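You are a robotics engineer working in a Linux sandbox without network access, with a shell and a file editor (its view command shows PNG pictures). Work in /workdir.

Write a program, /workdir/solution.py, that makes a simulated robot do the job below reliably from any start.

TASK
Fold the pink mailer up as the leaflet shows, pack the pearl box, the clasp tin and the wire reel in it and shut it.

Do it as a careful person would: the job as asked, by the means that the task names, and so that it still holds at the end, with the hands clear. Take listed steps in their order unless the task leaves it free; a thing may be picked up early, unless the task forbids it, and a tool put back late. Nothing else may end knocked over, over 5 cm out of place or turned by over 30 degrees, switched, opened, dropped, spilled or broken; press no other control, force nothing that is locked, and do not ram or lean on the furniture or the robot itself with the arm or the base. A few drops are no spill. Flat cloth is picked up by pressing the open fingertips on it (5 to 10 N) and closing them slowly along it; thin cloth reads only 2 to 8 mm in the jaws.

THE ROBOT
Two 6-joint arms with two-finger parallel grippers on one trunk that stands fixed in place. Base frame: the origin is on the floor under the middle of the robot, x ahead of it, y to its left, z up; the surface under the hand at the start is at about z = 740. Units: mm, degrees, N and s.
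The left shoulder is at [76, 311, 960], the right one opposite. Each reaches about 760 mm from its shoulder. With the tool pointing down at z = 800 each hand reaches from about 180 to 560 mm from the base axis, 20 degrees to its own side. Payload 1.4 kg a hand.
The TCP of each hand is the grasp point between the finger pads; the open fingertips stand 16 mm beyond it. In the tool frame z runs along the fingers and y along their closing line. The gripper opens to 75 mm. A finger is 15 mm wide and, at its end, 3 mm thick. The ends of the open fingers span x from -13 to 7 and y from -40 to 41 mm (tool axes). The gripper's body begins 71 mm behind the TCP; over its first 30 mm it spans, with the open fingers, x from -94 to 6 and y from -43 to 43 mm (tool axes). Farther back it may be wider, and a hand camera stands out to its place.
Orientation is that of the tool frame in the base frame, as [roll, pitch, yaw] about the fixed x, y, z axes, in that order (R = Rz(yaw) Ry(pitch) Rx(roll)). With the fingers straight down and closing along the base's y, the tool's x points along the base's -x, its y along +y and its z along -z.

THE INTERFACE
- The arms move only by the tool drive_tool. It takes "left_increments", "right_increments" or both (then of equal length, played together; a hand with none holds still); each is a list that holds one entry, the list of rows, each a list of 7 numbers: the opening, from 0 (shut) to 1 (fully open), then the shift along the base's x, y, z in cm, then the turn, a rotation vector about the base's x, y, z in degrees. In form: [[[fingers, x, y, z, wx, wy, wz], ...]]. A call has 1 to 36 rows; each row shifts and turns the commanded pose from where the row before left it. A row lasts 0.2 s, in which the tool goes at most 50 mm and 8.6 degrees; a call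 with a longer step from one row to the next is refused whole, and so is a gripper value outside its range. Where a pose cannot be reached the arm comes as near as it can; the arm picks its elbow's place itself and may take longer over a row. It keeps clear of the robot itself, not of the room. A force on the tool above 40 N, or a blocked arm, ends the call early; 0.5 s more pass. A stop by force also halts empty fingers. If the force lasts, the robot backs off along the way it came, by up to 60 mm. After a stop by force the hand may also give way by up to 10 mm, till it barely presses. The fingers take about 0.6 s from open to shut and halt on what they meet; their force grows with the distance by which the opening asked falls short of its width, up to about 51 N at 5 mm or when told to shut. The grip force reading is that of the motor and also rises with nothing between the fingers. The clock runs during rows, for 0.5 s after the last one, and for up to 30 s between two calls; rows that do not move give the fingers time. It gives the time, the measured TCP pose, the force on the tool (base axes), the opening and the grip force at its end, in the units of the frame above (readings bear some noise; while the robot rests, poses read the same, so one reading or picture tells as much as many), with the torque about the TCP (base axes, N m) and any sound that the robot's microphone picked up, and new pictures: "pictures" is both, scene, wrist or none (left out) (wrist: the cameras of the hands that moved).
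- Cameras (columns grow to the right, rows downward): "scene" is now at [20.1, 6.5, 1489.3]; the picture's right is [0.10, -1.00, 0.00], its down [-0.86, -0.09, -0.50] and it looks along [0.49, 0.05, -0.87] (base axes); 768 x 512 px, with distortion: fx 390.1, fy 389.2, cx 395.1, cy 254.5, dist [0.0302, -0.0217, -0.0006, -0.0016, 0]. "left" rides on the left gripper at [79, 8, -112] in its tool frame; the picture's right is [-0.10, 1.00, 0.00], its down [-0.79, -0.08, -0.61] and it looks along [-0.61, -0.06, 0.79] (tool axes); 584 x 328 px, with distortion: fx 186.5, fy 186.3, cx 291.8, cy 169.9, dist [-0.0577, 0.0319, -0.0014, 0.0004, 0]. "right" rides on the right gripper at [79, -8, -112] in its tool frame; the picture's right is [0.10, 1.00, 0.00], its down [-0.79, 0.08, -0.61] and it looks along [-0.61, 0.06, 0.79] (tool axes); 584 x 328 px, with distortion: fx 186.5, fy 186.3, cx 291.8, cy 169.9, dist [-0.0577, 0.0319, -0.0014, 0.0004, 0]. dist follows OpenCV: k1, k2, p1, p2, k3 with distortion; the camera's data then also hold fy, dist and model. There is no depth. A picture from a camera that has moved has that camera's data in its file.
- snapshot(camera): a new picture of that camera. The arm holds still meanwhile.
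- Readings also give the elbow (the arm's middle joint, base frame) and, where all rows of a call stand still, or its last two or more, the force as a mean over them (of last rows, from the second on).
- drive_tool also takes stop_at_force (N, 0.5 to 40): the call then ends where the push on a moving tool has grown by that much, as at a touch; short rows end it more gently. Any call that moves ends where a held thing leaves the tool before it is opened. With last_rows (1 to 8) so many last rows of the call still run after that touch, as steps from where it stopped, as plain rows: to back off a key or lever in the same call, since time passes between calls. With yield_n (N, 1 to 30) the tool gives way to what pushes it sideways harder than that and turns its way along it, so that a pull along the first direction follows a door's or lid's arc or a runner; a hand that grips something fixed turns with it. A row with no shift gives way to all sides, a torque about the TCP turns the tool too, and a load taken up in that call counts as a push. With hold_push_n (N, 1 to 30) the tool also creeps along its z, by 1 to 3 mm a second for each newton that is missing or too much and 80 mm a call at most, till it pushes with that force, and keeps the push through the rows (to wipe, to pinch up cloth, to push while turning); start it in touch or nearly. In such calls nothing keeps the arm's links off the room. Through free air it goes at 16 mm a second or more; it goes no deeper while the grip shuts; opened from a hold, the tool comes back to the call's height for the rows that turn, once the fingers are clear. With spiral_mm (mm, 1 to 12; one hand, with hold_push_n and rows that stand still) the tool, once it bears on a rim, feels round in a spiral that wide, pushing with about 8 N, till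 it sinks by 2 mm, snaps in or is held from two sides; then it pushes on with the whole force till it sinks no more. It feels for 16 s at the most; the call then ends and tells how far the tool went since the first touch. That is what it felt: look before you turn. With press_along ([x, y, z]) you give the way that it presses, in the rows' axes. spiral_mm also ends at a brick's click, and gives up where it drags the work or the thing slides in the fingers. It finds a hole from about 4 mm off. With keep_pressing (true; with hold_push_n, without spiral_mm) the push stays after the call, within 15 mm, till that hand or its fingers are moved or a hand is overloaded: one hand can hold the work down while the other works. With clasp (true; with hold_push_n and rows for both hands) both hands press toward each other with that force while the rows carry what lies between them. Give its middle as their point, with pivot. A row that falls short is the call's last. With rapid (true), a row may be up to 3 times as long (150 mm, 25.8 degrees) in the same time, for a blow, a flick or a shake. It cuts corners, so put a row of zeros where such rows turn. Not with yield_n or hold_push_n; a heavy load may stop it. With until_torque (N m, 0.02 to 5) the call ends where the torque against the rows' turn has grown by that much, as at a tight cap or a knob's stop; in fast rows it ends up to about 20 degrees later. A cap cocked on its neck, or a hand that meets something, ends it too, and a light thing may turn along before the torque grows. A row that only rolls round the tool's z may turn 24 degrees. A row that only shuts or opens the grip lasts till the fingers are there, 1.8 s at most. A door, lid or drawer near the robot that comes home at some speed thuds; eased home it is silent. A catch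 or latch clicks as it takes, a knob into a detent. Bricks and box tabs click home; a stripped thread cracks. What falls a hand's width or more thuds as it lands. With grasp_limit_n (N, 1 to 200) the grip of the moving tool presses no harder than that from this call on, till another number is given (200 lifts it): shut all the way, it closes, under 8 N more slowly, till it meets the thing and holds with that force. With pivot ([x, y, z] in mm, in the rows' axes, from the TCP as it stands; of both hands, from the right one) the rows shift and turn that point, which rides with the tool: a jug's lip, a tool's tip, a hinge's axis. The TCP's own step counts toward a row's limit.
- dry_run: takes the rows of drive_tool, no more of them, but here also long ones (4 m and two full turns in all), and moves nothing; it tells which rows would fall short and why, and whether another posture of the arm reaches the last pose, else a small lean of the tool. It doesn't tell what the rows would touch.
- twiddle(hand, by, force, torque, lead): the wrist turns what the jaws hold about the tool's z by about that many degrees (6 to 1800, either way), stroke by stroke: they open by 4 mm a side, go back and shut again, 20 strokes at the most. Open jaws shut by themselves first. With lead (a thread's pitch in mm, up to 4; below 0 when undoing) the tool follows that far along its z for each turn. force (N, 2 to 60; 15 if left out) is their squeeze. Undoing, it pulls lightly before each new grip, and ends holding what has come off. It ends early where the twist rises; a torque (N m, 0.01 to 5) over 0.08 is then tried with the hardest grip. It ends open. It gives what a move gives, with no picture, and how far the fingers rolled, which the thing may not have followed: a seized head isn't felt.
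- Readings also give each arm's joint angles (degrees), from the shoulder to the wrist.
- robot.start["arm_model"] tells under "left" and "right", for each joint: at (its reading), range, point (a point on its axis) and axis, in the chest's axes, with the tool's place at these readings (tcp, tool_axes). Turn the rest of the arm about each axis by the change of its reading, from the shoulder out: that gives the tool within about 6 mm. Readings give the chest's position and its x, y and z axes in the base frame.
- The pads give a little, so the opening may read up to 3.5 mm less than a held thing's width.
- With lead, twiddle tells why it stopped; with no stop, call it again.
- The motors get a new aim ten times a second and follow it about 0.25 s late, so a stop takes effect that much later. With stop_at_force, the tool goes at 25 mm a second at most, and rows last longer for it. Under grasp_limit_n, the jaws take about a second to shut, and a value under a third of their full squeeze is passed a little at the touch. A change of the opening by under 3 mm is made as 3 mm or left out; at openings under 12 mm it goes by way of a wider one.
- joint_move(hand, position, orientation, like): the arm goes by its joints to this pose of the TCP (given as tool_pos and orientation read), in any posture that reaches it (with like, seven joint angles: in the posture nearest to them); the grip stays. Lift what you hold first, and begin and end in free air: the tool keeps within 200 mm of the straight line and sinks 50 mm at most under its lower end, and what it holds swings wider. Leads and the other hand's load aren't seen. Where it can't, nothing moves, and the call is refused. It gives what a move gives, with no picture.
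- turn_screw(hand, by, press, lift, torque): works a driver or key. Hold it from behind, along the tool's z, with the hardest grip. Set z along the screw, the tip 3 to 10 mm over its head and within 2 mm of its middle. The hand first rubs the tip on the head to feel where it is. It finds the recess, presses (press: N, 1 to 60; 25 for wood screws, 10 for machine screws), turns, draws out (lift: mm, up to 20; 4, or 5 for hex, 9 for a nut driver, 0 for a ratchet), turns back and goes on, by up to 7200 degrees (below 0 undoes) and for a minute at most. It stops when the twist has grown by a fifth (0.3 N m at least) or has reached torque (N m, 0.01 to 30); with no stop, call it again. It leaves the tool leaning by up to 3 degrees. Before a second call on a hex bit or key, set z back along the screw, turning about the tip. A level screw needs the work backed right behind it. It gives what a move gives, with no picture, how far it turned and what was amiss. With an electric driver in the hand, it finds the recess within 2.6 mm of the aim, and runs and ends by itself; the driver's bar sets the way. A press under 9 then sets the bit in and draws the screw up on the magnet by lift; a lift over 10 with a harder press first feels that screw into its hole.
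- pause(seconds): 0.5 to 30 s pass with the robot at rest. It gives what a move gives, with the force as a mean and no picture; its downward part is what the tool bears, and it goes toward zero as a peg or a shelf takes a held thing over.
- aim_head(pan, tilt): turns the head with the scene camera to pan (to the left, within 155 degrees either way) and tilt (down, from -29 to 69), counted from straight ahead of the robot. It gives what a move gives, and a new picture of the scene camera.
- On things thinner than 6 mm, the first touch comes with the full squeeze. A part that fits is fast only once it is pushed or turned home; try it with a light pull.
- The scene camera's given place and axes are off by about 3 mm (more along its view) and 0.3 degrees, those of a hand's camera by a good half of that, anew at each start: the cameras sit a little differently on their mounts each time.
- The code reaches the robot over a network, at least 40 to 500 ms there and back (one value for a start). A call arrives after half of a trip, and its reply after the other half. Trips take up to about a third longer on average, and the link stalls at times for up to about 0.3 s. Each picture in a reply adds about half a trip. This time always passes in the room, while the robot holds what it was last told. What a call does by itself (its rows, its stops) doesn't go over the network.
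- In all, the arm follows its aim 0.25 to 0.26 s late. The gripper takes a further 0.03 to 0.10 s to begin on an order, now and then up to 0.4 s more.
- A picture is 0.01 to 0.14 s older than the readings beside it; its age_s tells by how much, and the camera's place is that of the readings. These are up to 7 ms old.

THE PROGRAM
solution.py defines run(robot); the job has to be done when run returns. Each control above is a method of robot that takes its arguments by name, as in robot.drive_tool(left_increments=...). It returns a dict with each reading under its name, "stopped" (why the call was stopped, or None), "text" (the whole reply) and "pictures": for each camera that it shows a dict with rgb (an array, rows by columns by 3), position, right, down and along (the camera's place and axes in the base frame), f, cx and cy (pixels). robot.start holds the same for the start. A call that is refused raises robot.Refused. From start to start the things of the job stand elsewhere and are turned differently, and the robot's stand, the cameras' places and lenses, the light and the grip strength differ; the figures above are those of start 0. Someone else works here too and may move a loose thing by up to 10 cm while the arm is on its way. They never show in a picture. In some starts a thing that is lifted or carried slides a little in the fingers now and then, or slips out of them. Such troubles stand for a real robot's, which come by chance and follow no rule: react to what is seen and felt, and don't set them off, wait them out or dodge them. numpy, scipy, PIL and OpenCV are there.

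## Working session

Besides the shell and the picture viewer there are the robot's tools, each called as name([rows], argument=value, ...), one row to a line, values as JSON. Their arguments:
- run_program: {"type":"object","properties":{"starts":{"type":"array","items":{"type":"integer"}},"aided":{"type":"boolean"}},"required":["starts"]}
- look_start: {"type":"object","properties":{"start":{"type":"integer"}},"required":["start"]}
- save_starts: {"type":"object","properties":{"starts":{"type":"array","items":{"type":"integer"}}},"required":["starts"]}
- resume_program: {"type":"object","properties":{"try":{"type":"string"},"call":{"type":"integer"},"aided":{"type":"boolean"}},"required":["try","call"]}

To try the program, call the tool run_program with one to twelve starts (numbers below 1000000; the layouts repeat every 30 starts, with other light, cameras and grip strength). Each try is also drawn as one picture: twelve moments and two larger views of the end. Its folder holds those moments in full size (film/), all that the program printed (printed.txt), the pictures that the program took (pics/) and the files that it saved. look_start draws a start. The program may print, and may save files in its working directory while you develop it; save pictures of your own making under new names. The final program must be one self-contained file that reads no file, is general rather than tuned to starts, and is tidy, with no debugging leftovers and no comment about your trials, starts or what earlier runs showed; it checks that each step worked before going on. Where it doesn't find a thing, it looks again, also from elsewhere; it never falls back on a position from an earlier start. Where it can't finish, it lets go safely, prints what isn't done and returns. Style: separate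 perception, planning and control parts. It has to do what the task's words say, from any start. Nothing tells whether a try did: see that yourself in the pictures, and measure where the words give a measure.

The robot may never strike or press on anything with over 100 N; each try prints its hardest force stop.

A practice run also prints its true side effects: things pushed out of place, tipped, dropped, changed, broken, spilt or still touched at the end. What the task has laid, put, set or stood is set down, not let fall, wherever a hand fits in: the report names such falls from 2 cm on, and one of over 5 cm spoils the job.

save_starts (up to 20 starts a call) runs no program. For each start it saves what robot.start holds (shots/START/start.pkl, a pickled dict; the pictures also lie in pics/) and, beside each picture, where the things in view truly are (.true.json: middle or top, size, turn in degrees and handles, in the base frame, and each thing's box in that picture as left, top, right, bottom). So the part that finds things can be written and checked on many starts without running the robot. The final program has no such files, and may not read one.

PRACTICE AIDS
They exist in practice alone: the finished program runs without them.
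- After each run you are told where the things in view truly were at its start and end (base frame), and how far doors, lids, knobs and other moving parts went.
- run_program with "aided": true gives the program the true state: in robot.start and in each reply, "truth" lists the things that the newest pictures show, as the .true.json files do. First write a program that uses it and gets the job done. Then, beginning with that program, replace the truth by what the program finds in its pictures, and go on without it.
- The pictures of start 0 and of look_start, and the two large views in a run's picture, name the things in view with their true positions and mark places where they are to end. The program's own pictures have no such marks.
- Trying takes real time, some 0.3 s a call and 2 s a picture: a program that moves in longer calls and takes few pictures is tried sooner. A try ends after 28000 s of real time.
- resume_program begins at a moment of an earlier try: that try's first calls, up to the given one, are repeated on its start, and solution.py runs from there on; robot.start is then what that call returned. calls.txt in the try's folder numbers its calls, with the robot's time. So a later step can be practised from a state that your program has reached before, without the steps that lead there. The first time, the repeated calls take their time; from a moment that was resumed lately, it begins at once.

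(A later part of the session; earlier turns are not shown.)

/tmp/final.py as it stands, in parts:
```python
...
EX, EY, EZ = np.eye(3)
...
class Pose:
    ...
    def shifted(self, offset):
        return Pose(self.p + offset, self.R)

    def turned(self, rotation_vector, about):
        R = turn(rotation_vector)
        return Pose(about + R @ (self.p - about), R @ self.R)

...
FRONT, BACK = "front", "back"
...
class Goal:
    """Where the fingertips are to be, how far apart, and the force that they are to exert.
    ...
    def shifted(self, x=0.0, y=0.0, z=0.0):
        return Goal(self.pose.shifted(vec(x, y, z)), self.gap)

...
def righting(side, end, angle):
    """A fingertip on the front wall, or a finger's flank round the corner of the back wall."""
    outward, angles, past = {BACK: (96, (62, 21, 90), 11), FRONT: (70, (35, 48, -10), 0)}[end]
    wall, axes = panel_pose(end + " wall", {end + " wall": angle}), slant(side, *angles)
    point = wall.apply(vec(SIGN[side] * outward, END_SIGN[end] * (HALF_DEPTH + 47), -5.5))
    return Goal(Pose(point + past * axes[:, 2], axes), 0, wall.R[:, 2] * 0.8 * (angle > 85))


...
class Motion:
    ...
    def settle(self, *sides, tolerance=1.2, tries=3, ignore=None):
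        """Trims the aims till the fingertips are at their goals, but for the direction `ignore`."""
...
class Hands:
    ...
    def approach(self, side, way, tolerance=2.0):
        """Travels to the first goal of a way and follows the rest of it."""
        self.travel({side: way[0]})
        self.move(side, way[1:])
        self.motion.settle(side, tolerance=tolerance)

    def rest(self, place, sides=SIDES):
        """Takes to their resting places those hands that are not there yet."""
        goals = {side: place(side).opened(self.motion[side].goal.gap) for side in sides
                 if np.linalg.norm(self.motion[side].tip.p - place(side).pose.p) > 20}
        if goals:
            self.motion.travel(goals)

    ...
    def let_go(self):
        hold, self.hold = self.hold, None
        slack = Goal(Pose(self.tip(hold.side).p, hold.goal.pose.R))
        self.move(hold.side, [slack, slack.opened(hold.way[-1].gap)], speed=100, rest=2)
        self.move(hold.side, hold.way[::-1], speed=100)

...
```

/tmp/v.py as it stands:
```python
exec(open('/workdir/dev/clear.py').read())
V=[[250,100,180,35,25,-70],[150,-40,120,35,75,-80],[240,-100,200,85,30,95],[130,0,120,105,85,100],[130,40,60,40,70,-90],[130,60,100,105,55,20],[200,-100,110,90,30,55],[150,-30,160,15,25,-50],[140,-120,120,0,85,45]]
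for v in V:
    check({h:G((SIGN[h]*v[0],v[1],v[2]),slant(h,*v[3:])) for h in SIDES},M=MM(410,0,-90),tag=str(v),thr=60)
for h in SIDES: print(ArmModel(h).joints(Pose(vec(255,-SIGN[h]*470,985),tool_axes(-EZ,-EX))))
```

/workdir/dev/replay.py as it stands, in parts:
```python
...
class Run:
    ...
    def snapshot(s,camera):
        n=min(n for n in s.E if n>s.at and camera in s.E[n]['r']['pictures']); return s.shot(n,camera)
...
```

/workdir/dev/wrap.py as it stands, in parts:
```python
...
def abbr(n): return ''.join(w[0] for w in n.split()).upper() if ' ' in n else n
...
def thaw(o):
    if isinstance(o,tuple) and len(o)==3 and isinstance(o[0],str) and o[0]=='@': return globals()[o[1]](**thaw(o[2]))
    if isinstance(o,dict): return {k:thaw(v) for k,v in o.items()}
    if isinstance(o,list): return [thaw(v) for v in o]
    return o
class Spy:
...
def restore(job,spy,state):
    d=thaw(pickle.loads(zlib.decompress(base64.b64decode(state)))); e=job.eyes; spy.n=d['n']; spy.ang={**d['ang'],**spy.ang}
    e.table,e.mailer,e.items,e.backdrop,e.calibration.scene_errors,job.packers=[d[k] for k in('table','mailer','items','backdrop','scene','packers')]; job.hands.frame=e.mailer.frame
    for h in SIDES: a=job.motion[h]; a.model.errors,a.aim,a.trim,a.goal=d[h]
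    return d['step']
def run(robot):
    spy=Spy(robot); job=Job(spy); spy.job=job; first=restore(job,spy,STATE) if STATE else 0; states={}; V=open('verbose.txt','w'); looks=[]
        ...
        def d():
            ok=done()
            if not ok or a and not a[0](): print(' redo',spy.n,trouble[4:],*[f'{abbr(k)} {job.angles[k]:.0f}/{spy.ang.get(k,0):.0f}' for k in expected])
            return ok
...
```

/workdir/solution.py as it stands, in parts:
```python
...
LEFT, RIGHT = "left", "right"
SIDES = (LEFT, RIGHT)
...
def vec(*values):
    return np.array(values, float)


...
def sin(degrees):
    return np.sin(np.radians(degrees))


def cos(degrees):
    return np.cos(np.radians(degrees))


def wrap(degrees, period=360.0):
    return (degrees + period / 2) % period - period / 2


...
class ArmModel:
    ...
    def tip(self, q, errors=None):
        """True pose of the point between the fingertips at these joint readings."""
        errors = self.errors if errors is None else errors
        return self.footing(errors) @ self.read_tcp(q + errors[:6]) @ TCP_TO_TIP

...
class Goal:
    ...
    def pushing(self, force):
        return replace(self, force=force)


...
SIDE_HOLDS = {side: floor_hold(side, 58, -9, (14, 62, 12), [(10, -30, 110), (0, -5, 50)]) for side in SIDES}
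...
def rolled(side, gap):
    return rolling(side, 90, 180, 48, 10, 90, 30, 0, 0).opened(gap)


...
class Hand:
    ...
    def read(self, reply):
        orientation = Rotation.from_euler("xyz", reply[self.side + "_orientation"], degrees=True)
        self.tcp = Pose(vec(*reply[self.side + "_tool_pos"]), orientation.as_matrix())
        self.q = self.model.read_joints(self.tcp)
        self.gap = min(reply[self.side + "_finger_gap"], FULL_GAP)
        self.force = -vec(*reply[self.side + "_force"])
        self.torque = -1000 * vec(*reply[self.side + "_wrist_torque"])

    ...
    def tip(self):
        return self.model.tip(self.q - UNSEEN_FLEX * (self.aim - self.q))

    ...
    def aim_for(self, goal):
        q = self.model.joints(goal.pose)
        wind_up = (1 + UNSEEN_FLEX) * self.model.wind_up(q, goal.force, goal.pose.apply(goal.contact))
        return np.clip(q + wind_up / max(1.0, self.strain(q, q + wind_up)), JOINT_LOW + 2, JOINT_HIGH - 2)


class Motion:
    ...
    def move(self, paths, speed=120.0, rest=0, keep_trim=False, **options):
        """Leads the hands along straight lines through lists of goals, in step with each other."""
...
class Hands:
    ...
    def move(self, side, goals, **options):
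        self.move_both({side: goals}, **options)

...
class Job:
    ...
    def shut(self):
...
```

```bash
cd /workdir; cat dev/build.sh; sed -n 1,45p dev/wrap.py | cut -c1-220
```

```text
# usage: build.sh [final | dev [RUN_START STEP]]
cd /workdir
cat src/a_geom.py src/b_arm.py src/c_mailer.py src/d_perception.py src/d2_calibration.py src/d3_eyes.py src/e_planning.py src/f_control.py src/g_job.py > /tmp/final.py
if [ "$1" = final ]; then cp /tmp/final.py solution.py; else
python3 - "$@" <<'P'
import sys,pickle,glob,os
a=sys.argv[1:]; st=None
if len(a)>2:
    L=pickle.load(open(glob.glob(f'/workdir/runs/{a[1]}/log.pkl')[0],'rb')); n,st=L['states'][int(a[2])]; print('resume try',a[1],'call',n)
open('/workdir/solution.py','w').write(open('/tmp/final.py').read()+f"\nSTATE={st!r}\nUNTIL={os.environ.get('UNTIL','99')}\nTRACE={os.environ.get('TRACE','()')}\n"+open('/workdir/dev/wrap.py').read()+(open(os.environ['EXP']).read() if 'EXP' in os.environ else ''))
P
fi
python3 -m py_compile solution.py; wc -l /tmp/final.py
import pickle, base64, time, zlib, traceback, sys
np.set_printoptions(precision=0, suppress=True, linewidth=200)
def abbr(n): return ''.join(w[0] for w in n.split()).upper() if ' ' in n else n
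def things(r):
    t=r.get('truth',[]); return t['things'] if isinstance(t,dict) else t
def freeze(o):
    if isinstance(o,(Pose,Goal,Mailer,Item,Table,Hold)): return ('@',type(o).__name__,freeze(vars(o)))
    if isinstance(o,dict): return {k:freeze(v) for k,v in o.items()}
    if isinstance(o,list): return [freeze(v) for v in o]
    return o
def thaw(o):
    if isinstance(o,tuple) and len(o)==3 and isinstance(o[0],str) and o[0]=='@': return globals()[o[1]](**thaw(o[2]))
    if isinstance(o,dict): return {k:thaw(v) for k,v in o.items()}
    if isinstance(o,list): return [thaw(v) for v in o]
    return o
class Spy:
    def __init__(s,robot): s.robot=robot; s.start=robot.start; s.Refused=robot.Refused; s.n=0; s.log=[]; s.ang={}; s.items={}; s.fresh=set(); s.M=None; s.raw=None; s.job=None; s.t=0; s.take(robot.start)
    def take(s,r):
        seen={}; s.t=r.get('time_s',s.t)
        for x in things(r):
            if x['name']=='pink mailer': s.M=on_table(*x['centre'][:2],x['yaw']); s.raw=x
            elif 'now' in x: n=x['name'][12:]; n='tuck' if 'tuck' in n else n; s.ang[n]=x['now']; seen[n]=x
            elif 'pink' not in x['name']: s.items[x['name']]=x
        if not seen or s.M is None: return
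        s.fresh=set(seen); ax=lambda n: s.M.R.T@vec(*seen[n]['axis'])
        def tilt(n,e):
            u=ax(n)*(-1 if 'right' in n else 1)*e; return np.degrees(np.arctan2(u[2],u[1]*e))
        def put(n,v):
            if n not in s.fresh and len(v): s.ang[n]=float(np.mean(v)); s.fresh.add(n)
        for end,e in END_SIGN.items(): put(end+' wall',[tilt(n,e) for n in seen if n.endswith(end+' ear')])
        if 'back wall' in s.fresh: put('lid',[wrap(tilt(n,1)-s.ang['back wall']) for n in seen if 'wing' in n])
    def where(s):
        f=sys._getframe(); o=[]
        while f:
            if isinstance(f.f_locals.get('self'),Job) and f.f_code.co_name not in('work','look','<lambda>'): o.append(f.f_code.co_name)
            f=f.f_back
        return o[0] if o else ''
    def __getattr__(s,k):
        def f(**kw):
            r=getattr(s.robot,k)(**kw); s.n+=1; s.take(r); j=s.job
            q={a:b for a,b in r.items() if a!='pictures'}; q['pictures']={c:{a:b for a,b in p.items() if a!='rgb'} for c,p in r.get('pictures',{}).items()}
            s.log.append(dict(n=s.n,where=s.where(),call=k,r=q,ang=dict(s.ang),fresh=set(s.fresh),raw=s.raw,frame=freeze(j.hands.frame),mailer=freeze(j.eyes.mailer),items=freeze(j.eyes.items),
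                goal={h:freeze(j.motion[h].goal) for h in SIDES},aim={h:j.motion[h].aim for h in SIDES},errors={h:j.motion[h].model.errors for h in SIDES},scene=j.eyes.calibration.scene_errors))
            odd=[x for x in r['text'].split('\n') if not x.startswith(('left_','right_','chest','head','time_s','left joints','right joints','stops so far'))]
            if odd and k not in('snapshot','aim_head'): print(' !',s.n,s.where(),' | '.join(odd)[:110])
```

```bash
cd /workdir; python3 - <<'E'
s=open('dev/build.sh').read()
s=s.replace('''open('/workdir/solution.py','w')''','''at=None
if 'AT' in os.environ:
    import base64,zlib
    e=[e for e in L['log'] if e['n']==int(os.environ['AT'])][0]; at=base64.b64encode(zlib.compress(pickle.dumps({k:e[k] for k in('n','aim','goal','mailer','frame','items','ang')}))).decode(); print('  but at call',e['n'])
open('/workdir/solution.py','w')''').replace('''\\nSTATE={st!r}''','''\\nAT={at!r}\\nSTATE={st!r}''')
open('dev/build.sh','w').write(s)
s=open('dev/wrap.py').read()
s=s.replace('''    return d['step']
''','''    if AT:
        x=thaw(pickle.loads(zlib.decompress(base64.b64decode(AT)))); spy.n=x['n']; spy.ang={**x['ang'],**spy.ang}; e.mailer,e.items,job.hands.frame=x['mailer'],x['items'],x['frame']
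        for h in SIDES: a=job.motion[h]; a.aim,a.goal=x['aim'][h],x['goal'][h]; a.trim=a.aim-a.aim_for(a.goal)
        job.steps=lambda: [('go',lambda: go(job))]*(d['step']+1)
    return d['step']
''')
open('dev/wrap.py','w').write(s)
E
cat > dev/x4.py <<'E'
def peek(job,label,side,keys=('LOW','LWT','LIW','BW','FW','LBE','LFE'),cams=()):
    r=job.motion.reply; spy=job.robot; spy.snapshot(camera='scene')
    for c in cams: spy.snapshot(camera=c)
    job.motion.reply=r
    H=job.motion[side]; t=job.hands.tip(side)
    print(spy.n,label,t.p,'z',100*t.R[:,2],'F',job.hands.frame.R.T@H.force,f"g{H.gap:.1f}",[int(v) for v in spy.raw['centre'][:2]],*[f"{abbr(k)}{v:.1f}"+'?'*(k not in spy.fresh) for k,v in sorted(spy.ang.items()) if abbr(k) in keys])
def go(self):
    side=LEFT; self.hands.hold=SIDE_HOLDS[RIGHT]; shut=rolled(side,0)
    peek(self,'pinched',side,cams=SIDES)
    self.hands.move(side, [shut.pushing(24 * vec(0, sin(20), -cos(20)))], speed=40, keep_trim=True, rest=4)
    peek(self,'dragged',side,cams=SIDES)
E
AT=503 EXP=dev/x4.py sh dev/build.sh dev 119_start46 7
```

```text
resume try 119_start46 call 459
  but at call 503
2269 /tmp/final.py
```

resume_program(try="119_start46", call=503, aided=true)

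```text
start 46: the program ran to its end; ended at 1019 s after 7 calls; force stops 0; side effects: mailer is still touched; mailer left side is still touched; mailer left inner is still touched; picture: runs/121_start46/film.png
truly, at the start (base frame, mm): pink mailer middle [535.0, 64.0, 741.0], turned 75.0 degrees; pearl box middle [430.0, 474.0, 748.0], turned 97.0 degrees; pink mailer inside top [531.0, 65.0, 743.0], turned 75.0 degrees; clasp tin middle [644.0, 459.0, 748.0], turned 14.0 degrees; wire reel middle [543.0, -274.0, 748.0], turned -130.0 degrees; pink mailer left lid wing middle [337.0, 2.0, 741.0], turned to 0.0 degrees (shut 90.0, open 0.0); pink mailer right lid wing middle [394.0, 215.0, 741.0], turned to 0.0 degrees (shut 90.0, open 0.0); pink mailer left back ear middle [420.0, -30.0, 741.0], turned to 0.0 degrees (shut 90.0, open 0.0); pink mailer right back ear middle [482.0, 202.0, 741.0], turned to 0.0 degrees (shut 90.0, open 0.0); pink mailer tuck flap middle [286.0, 130.0, 741.0], turned to -0.0 degrees (shut 90.0, open 0.0); pink mailer lid middle [366.0, 109.0, 741.0], turned to -0.0 degrees (shut 90.0, open 0.0); pink mailer left wall top middle [492.0, -96.0, 741.0], turned to 0.0 degrees (shut 90.0, open 0.0); pink mailer left inner wall middle [483.0, -129.0, 741.0], turned to 0.0 degrees (shut 90.0, open 0.0); pink mailer back wall middle [449.0, 86.0, 741.0], turned to -0.0 degrees (shut 90.0, open 0.0); pink mailer left outer wall middle [501.0, -62.0, 741.0], turned to -0.0 degrees (shut 90.0, open 0.0); pink mailer right wall top middle [577.0, 223.0, 741.0], turned to 0.0 degrees (shut 90.0, open 0.0)
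truly, at the end (base frame, mm): pink mailer middle [440.0, -2.0, 741.0], turned -91.0 degrees; pearl box middle [430.0, 474.0, 748.0], turned 97.0 degrees; pink mailer inside top [444.0, -2.0, 743.0], turned -91.0 degrees; clasp tin middle [550.0, 433.0, 748.0], turned 14.0 degrees; wire reel middle [563.0, -417.0, 748.0], turned -154.0 degrees; pink mailer left outer wall middle [441.0, 96.0, 773.0], turned to 90.3 degrees (shut 90.0, open 0.0); pink mailer left inner wall middle [441.0, 90.0, 777.0], turned to 117.6 degrees (shut 90.0, open 0.0); pink mailer left front ear middle [407.0, 94.0, 773.0], turned to 89.8 degrees (shut 90.0, open 0.0); pink mailer right front ear middle [405.0, -97.0, 773.0], turned to 88.6 degrees (shut 90.0, open 0.0); pink mailer left wall top middle [441.0, 93.0, 806.0], turned to 62.1 degrees (shut 90.0, open 0.0); pink mailer left back ear middle [477.0, 93.0, 775.0], turned to 89.9 degrees (shut 90.0, open 0.0); pink mailer right back ear middle [475.0, -97.0, 775.0], turned to 89.7 degrees (shut 90.0, open 0.0); pink mailer right outer wall middle [438.0, -132.0, 742.0], turned to 0.0 degrees (shut 90.0, open 0.0); pink mailer front wall middle [381.0, -1.0, 773.0], turned to 86.4 degrees (shut 90.0, open 0.0); pink mailer back wall middle [501.0, -2.0, 773.0], turned to 81.9 degrees (shut 90.0, open 0.0); pink mailer right wall top middle [438.0, -167.0, 742.0], turned to 0.5 degrees (shut 90.0, open 0.0)
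truly, parts that move: pink mailer left lid wing turns from 90 (shut) to 0 (open) degrees: 0 at the start, 0 to 0.2 on the way, 0.2 at the end; pink mailer right lid wing turns from 90 (shut) to 0 (open) degrees: 0 at the start, -8.5 to 0 on the way, -8.5 at the end; pink mailer left back ear turns from 90 (shut) to 0 (open) degrees: 0 at the start, 0 to 90.8 on the way, 89.9 at the end; pink mailer right back ear turns from 90 (shut) to 0 (open) degrees: 0 at the start, 0 to 89.8 on the way, 89.7 at the end; pink mailer tuck flap turns from 90 (shut) to 0 (open) degrees: -0 at the start, -1.1 to -0 on the way, -1.1 at the end; pink mailer lid turns from 90 (shut) to 0 (open) degrees: -0 at the start, -12.2 to -0 on the way, -12.2 at the end; pink mailer left wall top turns from 90 (shut) to 0 (open) degrees: 0 at the start, 0 to 62.9 on the way, 62.1 at the end; pink mailer left inner wall turns from 90 (shut) to 0 (open) degrees: 0 at the start, 0 to 118.4 on the way, 117.6 at the end
506 pinched [-95. -10.  16.] z [ -1.  49. -87.] F [-2. -1. -0.] g9.0 [440, -2] BW81.9 FW86.4 LBE90.0 LFE90.0 LIW118.4 LOW90.4 LWT61.2
510 dragged [-95.  -6.   6.] z [ -0.  50. -87.] F [ -4.   2. -12.] g9.0 [440, -2] BW81.9 FW86.4 LBE89.9 LFE89.8 LIW117.6 LOW90.3 LWT62.1
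DONE calls 510 t 1018 cpu 0
```

```bash
cd /workdir; for r in 117_start2 117_start14 117_start1 117_start9 119_start55 119_start46 119_start21 119_start44 119_start39 119_start6; do echo "$r $(grep -E 'attempt.* BW.*LBE' runs/$r/verbose.txt | grep RLW | grep -oE 'BW [0-9]+/[0-9]+\??' | tr '\n' ' ') | $(grep -E 'attempt.* FW.*LFE.*RFE' runs/$r/verbose.txt | grep -oE 'FW [0-9]+/[0-9]+\??'| tr '\n' ' ') | ears $(grep -E 'attempt.* RBE.*RFE.*BW' runs/$r/verbose.txt | grep -oE '[BF]W [0-9]+/[0-9]+\??'| tr '\n' ' ')"; done; python3 dev/v.py 119_start46 252 279 r BW,lid 2>&1 | cut -c1-200 | tail -22
```

```text
117_start2 BW 93/91  | FW 86/86  | ears BW 83/80 FW 79/79 
117_start14 BW 86/84  | FW 89/89  | ears BW 75/74 FW 78/77 
117_start1 BW 86/85  | FW 85/85  | ears BW 77/74 FW 79/78 
117_start9 BW 91/89  | FW 88/87  | ears BW 83/80 FW 76/76 
119_start55 BW 92/90  | FW 86/85  | ears BW 85/82 FW 78/77 
119_start46 BW 85/83  | FW 86/87  | ears BW 77/74 FW 78/78 
119_start21 BW 84/84  | FW 88/88  | ears BW 76/74 FW 77/76 
119_start44 BW 86/85  | FW 86/85  | ears BW 74/73 FW 77/76 
119_start39 BW 90/88  | FW 87/87  | ears BW 81/78 FW 78/78 
119_start6 BW 88/87  | FW 88/88  | ears BW 78/77 FW 78/77 
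255 hold_down r[175 25 191] e[-2 1 1] F[0 0 1] g0
256 hold_down r[175 25 191] e[-2 1 1] F[1 0 0] g0
257 hold_down r[175 25 191] e[-2 1 1] F[0 0 0] g0
258 tip_back_ r[184 114 57] e[-1 0 -1] F[0 2 -1] g0
259 tip_back_ r[73 104 33] e[3 1 -2] F[-3 -1 -1] g0
260 tip_back_ r[73 104 33] e[3 1 -2] F[-4 0 -1] g0
261 tip_back_ r[72 105 33] e[2 1 -2] F[-2 -1 0] g0
262 tip_back_ r[71 105 34] e[1 2 -1] F[-3 2 -2] g0
263 tip_back_ r[70 38 53] e[0 -7 -2] F[-1 3 -2] g0
264 tip_back_ r[69 39 53] e[-1 -6 -3] F[1 1 -2] g0
265 tip_back_ r[69 43 53] e[-1 -2 -2] F[0 -1 -1] g0
266 tip_back_ r[71 46 54] e[1 1 -1] F[1 -5 1] g0
267 tip_back_ r[72 21 37] e[2 10 6] F[-2 -10 -12] g0
268 tip_back_ r[71 19 36] e[1 8 4] F[-5 -5 -13] g0
269 tip_back_ r[71 17 34] e[1 7 3] F[-4 -10 -15] g0
270 tip_back_ r[71 16 33] e[1 6 2] F[-4 -10 -16] g0
271 tip_back_ r[72 15 32] e[2 5 0] F[-2 -10 -14] g0
272 tip_back_ r[184 74 79] e[-1 0 -2] F[1 0 0] g0
273 finish r[175 23 188] e[-2 -1 -2] F[0 -2 1] g0
274 finish r[176 24 188] e[-1 0 -2] F[1 -1 -1] g0
275 finish r[176 24 188] e[-1 0 -2] F[1 0 0] g0
276 finish r[176 23 188] e[-1 -1 -2] F[1 -1 0] g0 => [420, -17] -107 t0 BW83 lid-13
```

```bash
cd /workdir; python3 - <<'E'
s=open('dev/x4.py').read()
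s=s[:s.index('def go')]+'''def go(self):
    side=LEFT; self.hands.hold=SIDE_HOLDS[RIGHT]; shut=rolled(side,0); down=vec(0, sin(20), -cos(20))
    def tilted(a,z=40): return Goal(shut.pose.turned(EY*a,vec(-95,0,z)),0)
    for a in (7,-7):
        self.hands.move(side,[tilted(a)],speed=30,keep_trim=True,rest=3); peek(self,f'tilt {a}',side)
        self.hands.move(side,[tilted(a).pushing(14*down)],speed=40,keep_trim=True,rest=3); peek(self,f'drag {a}',side)
        self.hands.move(side,[shut],speed=60,keep_trim=True)
        if self.motion.clicks: return
    self.hands.let_go(); self.hands.rest(gate,[RIGHT])
    start=righting(RIGHT,BACK,60)
    self.hands.approach(RIGHT,[start.shifted(65,-15,10),start],3)
    for a in (80,86,90,94):
        self.hands.move(RIGHT,[righting(RIGHT,BACK,a)],speed=30); self.motion.settle(RIGHT); peek(self,f'right {a}',side)
    self.hands.move(side,[shut.pushing(14*down)],speed=40,keep_trim=True,rest=3); peek(self,'drag',side)
'''
open('dev/x4.py','w').write(s)
E
AT=503 EXP=dev/x4.py sh dev/build.sh dev 119_start46 7
```

```text
resume try 119_start46 call 459
  but at call 503
2269 /tmp/final.py
```

resume_program(try="119_start46", call=503, aided=true)

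```text
start 46: the program ran to its end; ended at 1057 s after 33 calls; force stops 0; side effects: mailer left side is still touched; mailer left inner is still touched; picture: runs/122_start46/film.png
truly, at the start (base frame, mm): pink mailer middle [535.0, 64.0, 741.0], turned 75.0 degrees; pearl box middle [430.0, 474.0, 748.0], turned 97.0 degrees; pink mailer inside top [531.0, 65.0, 743.0], turned 75.0 degrees; clasp tin middle [644.0, 459.0, 748.0], turned 14.0 degrees; wire reel middle [543.0, -274.0, 748.0], turned -130.0 degrees; pink mailer left lid wing middle [337.0, 2.0, 741.0], turned to 0.0 degrees (shut 90.0, open 0.0); pink mailer right lid wing middle [394.0, 215.0, 741.0], turned to 0.0 degrees (shut 90.0, open 0.0); pink mailer left back ear middle [420.0, -30.0, 741.0], turned to 0.0 degrees (shut 90.0, open 0.0); pink mailer right back ear middle [482.0, 202.0, 741.0], turned to 0.0 degrees (shut 90.0, open 0.0); pink mailer tuck flap middle [286.0, 130.0, 741.0], turned to -0.0 degrees (shut 90.0, open 0.0); pink mailer lid middle [366.0, 109.0, 741.0], turned to -0.0 degrees (shut 90.0, open 0.0); pink mailer left wall top middle [492.0, -96.0, 741.0], turned to 0.0 degrees (shut 90.0, open 0.0); pink mailer left inner wall middle [483.0, -129.0, 741.0], turned to 0.0 degrees (shut 90.0, open 0.0); pink mailer back wall middle [449.0, 86.0, 741.0], turned to -0.0 degrees (shut 90.0, open 0.0); pink mailer left outer wall middle [501.0, -62.0, 741.0], turned to -0.0 degrees (shut 90.0, open 0.0); pink mailer right wall top middle [577.0, 223.0, 741.0], turned to 0.0 degrees (shut 90.0, open 0.0)
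truly, at the end (base frame, mm): pink mailer middle [435.0, 7.0, 741.0], turned -92.0 degrees; pink mailer inside top [439.0, 7.0, 743.0], turned -92.0 degrees; clasp tin middle [550.0, 433.0, 748.0], turned 14.0 degrees; pink mailer left outer wall middle [439.0, 105.0, 773.0], turned to 90.4 degrees (shut 90.0, open 0.0); pink mailer left inner wall middle [439.0, 99.0, 777.0], turned to 118.6 degrees (shut 90.0, open 0.0); pink mailer left front ear middle [406.0, 103.0, 773.0], turned to 90.0 degrees (shut 90.0, open 0.0); pink mailer right back ear middle [467.0, -90.0, 775.0], turned to 89.7 degrees (shut 90.0, open 0.0); pink mailer left wall top middle [439.0, 101.0, 806.0], turned to 61.0 degrees (shut 90.0, open 0.0); pink mailer left back ear middle [475.0, 100.0, 775.0], turned to 90.0 degrees (shut 90.0, open 0.0); pink mailer right lid wing middle [519.0, -107.0, 855.0], turned to -8.5 degrees (shut 90.0, open 0.0); pink mailer right outer wall middle [430.0, -123.0, 742.0], turned to 0.3 degrees (shut 90.0, open 0.0); pink mailer right wall top middle [429.0, -158.0, 742.0], turned to 0.5 degrees (shut 90.0, open 0.0); pink mailer right front ear middle [398.0, -87.0, 773.0], turned to 88.5 degrees (shut 90.0, open 0.0); pink mailer front wall middle [377.0, 9.0, 773.0], turned to 86.4 degrees (shut 90.0, open 0.0); pink mailer back wall middle [496.0, 4.0, 773.0], turned to 81.8 degrees (shut 90.0, open 0.0); pink mailer right inner wall middle [427.0, -190.0, 752.0], turned to 18.3 degrees (shut 90.0, open 0.0)
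truly, parts that move: pink mailer left lid wing turns from 90 (shut) to 0 (open) degrees: 0 at the start, 0 to 0.2 on the way, 0.2 at the end; pink mailer right lid wing turns from 90 (shut) to 0 (open) degrees: 0 at the start, -8.5 to 0 on the way, -8.5 at the end; pink mailer left back ear turns from 90 (shut) to 0 (open) degrees: 0 at the start, 0 to 90 on the way, 90 at the end; pink mailer right back ear turns from 90 (shut) to 0 (open) degrees: 0 at the start, 0 to 89.8 on the way, 89.7 at the end; pink mailer tuck flap turns from 90 (shut) to 0 (open) degrees: -0 at the start, -0 to -0 on the way, -0 at the end; pink mailer lid turns from 90 (shut) to 0 (open) degrees: -0 at the start, -12.2 to -0 on the way, -12.2 at the end; pink mailer left wall top turns from 90 (shut) to 0 (open) degrees: 0 at the start, 0 to 61.2 on the way, 61 at the end; pink mailer left inner wall turns from 90 (shut) to 0 (open) degrees: 0 at the start, 0 to 118.8 on the way, 118.6 at the end
505 tilt 7 [-94.  -9.  19.] z [ -8.  49. -87.] F [1. 1. 1.] g9.9 [440, -2] BW81.9 FW86.4 LBE90.0 LFE90.0 LIW118.5 LOW90.4 LWT61.2
507 drag 7 [-96.  -7.  16.] z [ -9.  49. -87.] F [  0.   3. -10.] g10.8 [441, -2] BW81.9 FW86.4 LBE90.0 LFE90.0 LIW118.4 LOW90.4 LWT61.2
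510 tilt -7 [-95.  -8.  15.] z [  7.  50. -86.] F [-4. -1.  2.] g10.5 [441, -2] BW81.8 FW86.4 LBE89.8 LFE89.8 LIW118.5 LOW90.3 LWT60.5
512 drag -7 [-95.  -7.  15.] z [  8.  50. -86.] F [-4.  3. -9.] g10.5 [441, -2] BW81.8 FW86.4 LBE89.8 LFE89.8 LIW118.3 LOW90.3 LWT60.6
524 right 80 [-101.   -9.   19.] z [ -2.  49. -87.] F [-0.  2.  1.] g9.0 [439, 4] BW81.4 FW86.4 LBE90.0 LFE90.0 LIW118.7 LOW90.4 LWT60.9
529 right 86 [-102.  -10.   19.] z [ -2.  49. -87.] F [-0.  0.  1.] g9.0 [438, 5] BW81.4 FW86.4 LBE90.0 LFE90.0 LIW118.7 LOW90.4 LWT60.9
532 right 90 [-102.  -11.   18.] z [ -2.  49. -87.] F [-0.  1. -1.] g9.0 [436, 5] BW81.4 FW86.4 LBE90.0 LFE90.0 LIW118.7 LOW90.4 LWT60.9
534 right 94 [-102.  -12.   18.] z [ -2.  49. -87.] F [1. 1. 1.] g9.3 [435, 5] BW81.3 FW86.4 LBE90.0 LFE90.0 LIW118.7 LOW90.4 LWT60.9
536 drag [-104.  -10.   12.] z [ -3.  49. -87.] F [-1.  2. -8.] g9.3 [435, 7] BW81.9 FW86.4 LBE90.0 LFE90.0 LIW118.6 LOW90.4 LWT61.0
DONE calls 536 t 1057 cpu 0
```

```bash
cd /workdir && wc -l src/*.py && cat dev/build.sh && cat dev/ed.py && ls runs | tail -20
```

```text
   113 src/a_geom.py
   126 src/b_arm.py
   119 src/c_mailer.py
    85 src/d2_calibration.py
    78 src/d3_eyes.py
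   294 src/d_perception.py
   554 src/e_planning.py
   264 src/f_control.py
   636 src/g_job.py
  2269 total
# usage: build.sh [final | dev [RUN_START STEP]]
cd /workdir
cat src/a_geom.py src/b_arm.py src/c_mailer.py src/d_perception.py src/d2_calibration.py src/d3_eyes.py src/e_planning.py src/f_control.py src/g_job.py > /tmp/final.py
if [ "$1" = final ]; then cp /tmp/final.py solution.py; else
python3 - "$@" <<'P'
import sys,pickle,glob,os
a=sys.argv[1:]; st=None
if len(a)>2:
    L=pickle.load(open(glob.glob(f'/workdir/runs/{a[1]}/log.pkl')[0],'rb')); n,st=L['states'][int(a[2])]; print('resume try',a[1],'call',n)
at=None
if 'AT' in os.environ:
    import base64,zlib
    e=[e for e in L['log'] if e['n']==int(os.environ['AT'])][0]; at=base64.b64encode(zlib.compress(pickle.dumps({k:e[k] for k in('n','aim','goal','mailer','frame','items','ang')}))).decode(); print('  but at call',e['n'])
open('/workdir/solution.py','w').write(open('/tmp/final.py').read()+f"\nAT={at!r}\nSTATE={st!r}\nUNTIL={os.environ.get('UNTIL','99')}\nTRACE={os.environ.get('TRACE','()')}\n"+open('/workdir/dev/wrap.py').read()+(open(os.environ['EXP']).read() if 'EXP' in os.environ else ''))
P
fi
python3 -m py_compile solution.py; wc -l /tmp/final.py
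def sub(f,a,b):
    s=open(f).read(); assert s.count(a)==1,(f,a,s.count(a)); open(f,'w').write(s.replace(a,b))
def cut(f,a,b,new=''):
    s=open(f).read(); i=s.index(a); j=s.index(b,i); open(f,'w').write(s[:i]+new+s[j:])
A,B,M,D,K,Y,P,C,J=['/workdir/src/'+f for f in ('a_geom.py','b_arm.py','c_mailer.py','d_perception.py','d2_calibration.py','d3_eyes.py','e_planning.py','f_control.py','g_job.py')]
W='/workdir/dev/wrap.py'
113_start0
114_start3
115_start3
116_start3
117_start1
117_start14
117_start16
117_start2
117_start25
117_start9
118_start2
119_start21
119_start39
119_start44
119_start46
119_start55
119_start6
120_start46
121_start46
122_start46
```

```bash
cd /workdir && sed -n 1,330p src/g_job.py
```

```text
# ======================================================================================
# The job
# ======================================================================================

class Job:
    """The steps of the job. Each is checked with the cameras and repeated if it has not worked."""

    def __init__(self, robot):
        self.robot = robot
        self.motion = Motion(robot)
        self.hands = Hands(self.motion)
        self.eyes = Eyes(robot, self.motion.hands)
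        self.packers = {}

    def steps(self):
        return [("finding the mailer and the three things", self.survey),
                ("clearing the space for the blank", self.clear_space),
                ("laying the blank square", self.lay_square),
                ("lifting the flaps off the table", self.lift_flaps),
                ("folding the back wall up", self.fold_back_wall),
                ("folding the front wall up", self.fold_front_wall),
                ("folding the four ears in", self.fold_ears),
                ("rolling and locking the left side wall", lambda: self.lock_side(LEFT)),
                ("rolling and locking the right side wall", lambda: self.lock_side(RIGHT)),
                ("packing the three things", self.pack),
                ("shutting the lid", self.shut)]

    # ---- Looking and checking -------------------------------------------------------

    @property
    def mailer(self):
        return self.eyes.mailer

    @property
    def angles(self):
        return self.eyes.mailer.angles

    def look(self, expected=None, cameras=SIDES):
        self.eyes.look(expected, cameras)
        self.hands.frame = self.mailer.frame

    def confirm(self):
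        """With a hand about to touch the mailer: makes sure that it has not been moved meanwhile."""
        if self.eyes.mailer_has_moved():
            raise Setback("the mailer has been moved")

    def attempt(self, action, expected, cameras=SIDES):
        """Tries an action, and looks at the creases that it should have changed."""
        try:
            action()
        except Setback:
            self.hands.withdraw()
        self.look(expected, cameras)

    def work(self, action, expected, done, trouble, well=lambda: True, cameras=SIDES, tries=3):
        """Repeats an action till it is well done."""
        for _ in range(tries):
            self.attempt(action, expected, cameras)
            if done() and well():
                return
        if not done():
            raise Failure(trouble)

    def unchanged(self, *creases):
        return {name: self.angles[name] for name in creases}

    def survey(self):
        self.eyes.turn_head()
        for place in (clear_of_table, gate, clear_of_table):
            self.hands.rest(place)
            if self.eyes.survey():
                break
        else:
            raise Failure("the flat mailer is not to be seen")
        self.calibrate(FIRST_VIEWS)
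        self.find(self.eyes.items)

    def calibrate(self, views):
        """Shows the blank to the hand cameras from several sides, to learn how the arms truly stand."""
        for _ in range(3):
            sightings = []
            for view in views:
                with suppress(Setback):
                    self.motion.travel({side: viewpoint(side, view) for side in SIDES}, rest=2, pictures="wrist")
                    sightings += [self.eyes.mailer_sight(side, self.motion.reply) for side in SIDES]
            self.hands.rest(clear_of_table)
            before = self.mailer.frame
            self.look()
            if apart(before, self.mailer.frame) < 3:
                self.eyes.calibrate([self.eyes.mailer_sight(Eyes.SCENE)] + sightings)
                self.hands.frame = self.mailer.frame
                return
        raise Failure("the blank does not lie still")

    def find(self, items):
        """Looks for the items with one camera after another, and from other places, till all are seen."""
        for place, pan in ((clear_of_table, 0), (gate, 0), (clear_of_table, 25), (gate, -25)):
            self.hands.rest(place)
            if pan:
                self.eyes.turn_head(pan)
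            for camera in (Eyes.SCENE,) + SIDES:
                items = items and self.eyes.spot(camera, items)
            if pan:
                self.eyes.turn_head()
            if not items:
                return
        raise Failure("not to be seen: " + ", ".join(item.name for item in items))

    # ---- Moving the items -----------------------------------------------------------

    def pick(self, side, item, planner):
        """Takes an item off the table, after one more look at it from just above."""
        grasp = planner(self.motion[side].model, item)
        if grasp is None:
            raise Setback("the item is out of reach")
        goal = Goal(grasp.pose, OPEN_GAP)
        self.motion.travel({side: goal.shifted(z=70)})
        for _ in range(3):
            before = item.pose.p
            if self.eyes.spot(side, [item]) or np.linalg.norm(item.pose.p - before) > 30:
                raise Setback("the item has been moved")
            goal = goal.shifted(*item.pose.p - before)
            if np.linalg.norm(item.pose.p - before) < 10:
                break
            self.motion.move({side: [goal.shifted(z=70)]})
        self.motion.move({side: [goal.shifted(z=22)]})
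        self.motion.land(side, goal)
        self.motion.set_gap({side: 0}, limit=30)
        self.motion.move({side: [goal.opened(0).shifted(z=45)]})
        self.check_grip(side, item)

    def holds(self, side, item):
        return abs(self.motion[side].gap - item.width + 2) < 6

    def check_grip(self, side, item):
        if not self.holds(side, item):
            raise Setback("the item is not in the jaws")

    def set_down(self, side, item, spot):
        """Sets the held item on the table, pointing away from the arm's foot."""
        hand = self.motion[side]
        heading = heading_from(hand.model, spot)
        elevation = np.degrees(np.arcsin(-hand.goal.pose.R[2, 2]))
        goal = Goal(around_item(spot, pointing(heading, elevation), TABLE_Z))
        self.motion.travel({side: goal.shifted(z=45)})
        self.check_grip(side, item)
        self.motion.move({side: [goal.shifted(z=16)]})
        self.motion.land(side, goal.shifted(z=1))
        self.motion.set_gap({side: OPEN_GAP})
        self.motion.move({side: [goal.opened(OPEN_GAP).shifted(z=70)]})
        item.pose = on_table(*spot[:2], heading)

    def break_off(self, side, item):
        """After a setback with an item: puts it back if it is still held, and looks for it."""
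        with suppress(Setback):
            self.motion.move({side: [Goal(self.motion[side].tip, self.motion[side].goal.gap).shifted(z=50)]})
            if self.holds(side, item):
                self.set_down(side, item, item.pose.p)
        self.find([item])

    def park(self, item, area):
        """Sees to it that an item lies outside the area, and so that it can be taken for packing."""
        side = self.packers[item.name]
        model, others = self.motion[side].model, [other for other in self.eyes.items if other is not item]
        for _ in range(6):
            grasp = plan_packing_grasp(model, item)
            if room_from(area, item.pose.p) > 35 and grasp and grasp.cost < 25:
                return
            spot = plan_parking(model, item, others, area, self.eyes.table)
            if spot is None:
                break
            try:
                self.pick(side, item, plan_grasp)
                self.set_down(side, item, spot)
                self.find([item])
            except Setback:
                self.break_off(side, item)
        raise Failure(f"the {item.name} cannot be moved out of the way")

    def clear_space(self):
        self.packers = packing_hands(self.eyes.items)
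        for item in self.eyes.items:
            self.park(item, working_area(self.mailer, self.eyes.table))

    def is_packed(self, item):
        x, y, _ = self.mailer.frame.inverse().apply(item.pose.p)
        return abs(x) < HALF_WIDTH - 15 and abs(y) < HALF_DEPTH - 10

    def put_in(self, side, item):
        way = packing_way(side, item)
        self.hands.travel({side: way[0]})
        self.check_grip(side, item)
        self.confirm()
        self.hands.move(side, way[1:-1], speed=90)
        self.motion.land(side, way[-1].seen_from(self.mailer.frame))
        self.check_grip(side, item)
        gap = self.motion[side].gap + 9
        self.motion.set_gap({side: gap})
        item.pose = on_table(*self.mailer.frame.apply(way[-1].pose.p)[:2], yaw_of(self.mailer.frame) + 90)
        self.hands.move(side, [goal.opened(gap) for goal in way[-3:0:-1]])
        self.hands.rest(gate)
        self.eyes.spot(Eyes.SCENE, [item])

    def pack(self):
        for item in self.eyes.items:
            side = self.packers[item.name]
            for _ in range(6):
                if self.is_packed(item):
                    break
                try:
                    if plan_packing_grasp(self.motion[side].model, item) is None:
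                        self.park(item, working_area(self.mailer, self.eyes.table))
                    self.pick(side, item, plan_packing_grasp)
                    self.put_in(side, item)
                except Setback:
                    self.break_off(side, item)
                    self.hands.rest(gate)
                    self.look()
            if not self.is_packed(item):
                raise Failure(f"the {item.name} is not in the box")

    # ---- Moving the mailer ----------------------------------------------------------

    def slide(self, place, tolerance=12):
        """Drags the mailer by two flat panels till it lies at the place."""
        models = {side: self.motion[side].model for side in SIDES}
        for _ in range(12):
            target = short_of_leaflet(self.mailer, place, self.eyes.table)
            if apart(self.mailer.frame, target) < tolerance:
                return
            tracks = plan_slide(models, self.mailer, target, self.eyes.table)
            if tracks is None:
                break
            try:
                self.drag(tracks)
            except Setback:
                self.hands.withdraw()
            self.hands.rest(clear_of_table)
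            self.look()
        raise Failure("the mailer cannot be slid into place")

    def drag(self, tracks):
        starts = {side: Goal(poses[0]) for side, poses in tracks.items()}
        self.motion.travel({side: start.shifted(z=70) for side, start in starts.items()})
        self.confirm()
        self.motion.move({side: [start.shifted(z=6)] for side, start in starts.items()})
        self.motion.settle(*SIDES, tolerance=2)
        self.motion.move({side: dragging(poses) for side, poses in tracks.items()}, speed=70, keep_trim=True)
        ends = {side: Goal(Pose(self.motion[side].tip.p, start.pose.R)) for side, start in starts.items()}
        self.motion.move({side: [end.pushing(-5 * EZ), end.shifted(z=5), end.shifted(z=70)]
                          for side, end in ends.items()}, speed=80)

    def bring_to(self, place, tolerance=16):
        """Brings the mailer back to a place, by its front wall if that stands."""
        if self.angles["front wall"] < 70:
            self.slide(place, tolerance)
        elif apart(self.mailer.frame, place) > tolerance:
            self.take_front_wall(LEFT if self.mailer.frame.p[1] > place.p[1] else RIGHT, place)
            self.hands.let_go()
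            self.hands.rest(gate)
            self.look()

    def lay_square(self):
        self.slide(square_place(self.eyes.table))
        self.calibrate(CLOSE_VIEWS)

    def hold_down(self, hold):
        self.hands.travel({hold.side: hold.way[0]})
        self.confirm()
        self.hands.press_down(hold)

    def finish(self, side):
        """Takes the working hand away, and then the holding one."""
        self.hands.rest(gate, [side])
        self.hands.let_go()
        self.hands.rest(gate)

    # ---- Folding --------------------------------------------------------------------

    def lift_flaps(self):
        self.lift_flap(FRONT_PINCH, square_place(self.eyes.table), 18, 21)
        for pinch in HEM_PINCHES:
            self.lift_flap(pinch, square_place(self.eyes.table), 30)

    def lift_flap(self, pinch, place, tolerance, enough=16):
        def action():
            self.slide(place, tolerance)
            self.pinch_up(pinch)

        self.work(action, {pinch.name: enough + 2}, lambda: self.angles[pinch.name] > 12, f"the {pinch.name} stays flat",
                  lambda: self.angles[pinch.name] > enough, cameras=[pinch.side], tries=5)

    def pinch_up(self, pinch):
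        side, hand = pinch.side, self.motion[pinch.side]
        self.hands.rest(clear_of_table, [OTHER[side]])
        self.hands.travel({side: pinch.start().shifted(z=60)})
        self.confirm()
        landed = self.seat_pinch(pinch)
        width = hand.gap + 2
        with suppress(Setback):
            self.hands.move(side, [pinch.swung(landed, angle, width) for angle in pinch.SWING],
                            keep_trim=True, speed=32, rest=13)
        self.hands.move(side, pinch.release(landed, width, min(FULL_GAP, hand.gap + 12)), keep_trim=True, speed=80)

    def seat_pinch(self, pinch):
        """Shuts the jaws on the flap's edge; their gap shows if the inner one is behind the crease."""
        side, hand = pinch.side, self.motion[pinch.side]
        length = pinch.panel.length * cos(self.angles[pinch.name])
        inward = 0.7 * (pinch.panel.length - length)
        for tries_left in (2, 1, 0):
            start = pinch.start(inward)
            self.hands.move(side, [start.shifted(z=10)])
            self.motion.settle(side)
            self.hands.bear_on(side, pinch.landed(start))
            landed = self.hands.tip(side)
            shut = pinch.swung(landed, 0, pinch.span, share=0.8)
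            self.hands.move(side, [replace(shut, gap=pinch.gap), shut], keep_trim=True, rest=5, grasp_limit_n=pinch.SQUEEZE)
            behind = hand.gap + 1.5 - length
            if not (-4 < behind < 2.5 and tries_left):
                return landed
            self.hands.move(side, [Goal(landed, pinch.gap)], keep_trim=True, rest=3)
            inward += min(4, pinch.BEHIND - behind)

    def fold_back_wall(self):
        self.work(self.lift_back_wall, {"back wall": 52, "lid": 3, "right lid wing": 0},
                  lambda: self.angles["back wall"] > 38, "the back wall does not rise")
        expected = {"back wall": 86, "lid": 0, "left back ear": -9, "right back ear": -9}
        self.work(self.tip_back_wall, {**expected, **self.unchanged("right lid wing", "front wall")},
                  lambda: self.angles["back wall"] > 76, "the back wall does not stay up",
                  lambda: self.angles["back wall"] > 83)
```

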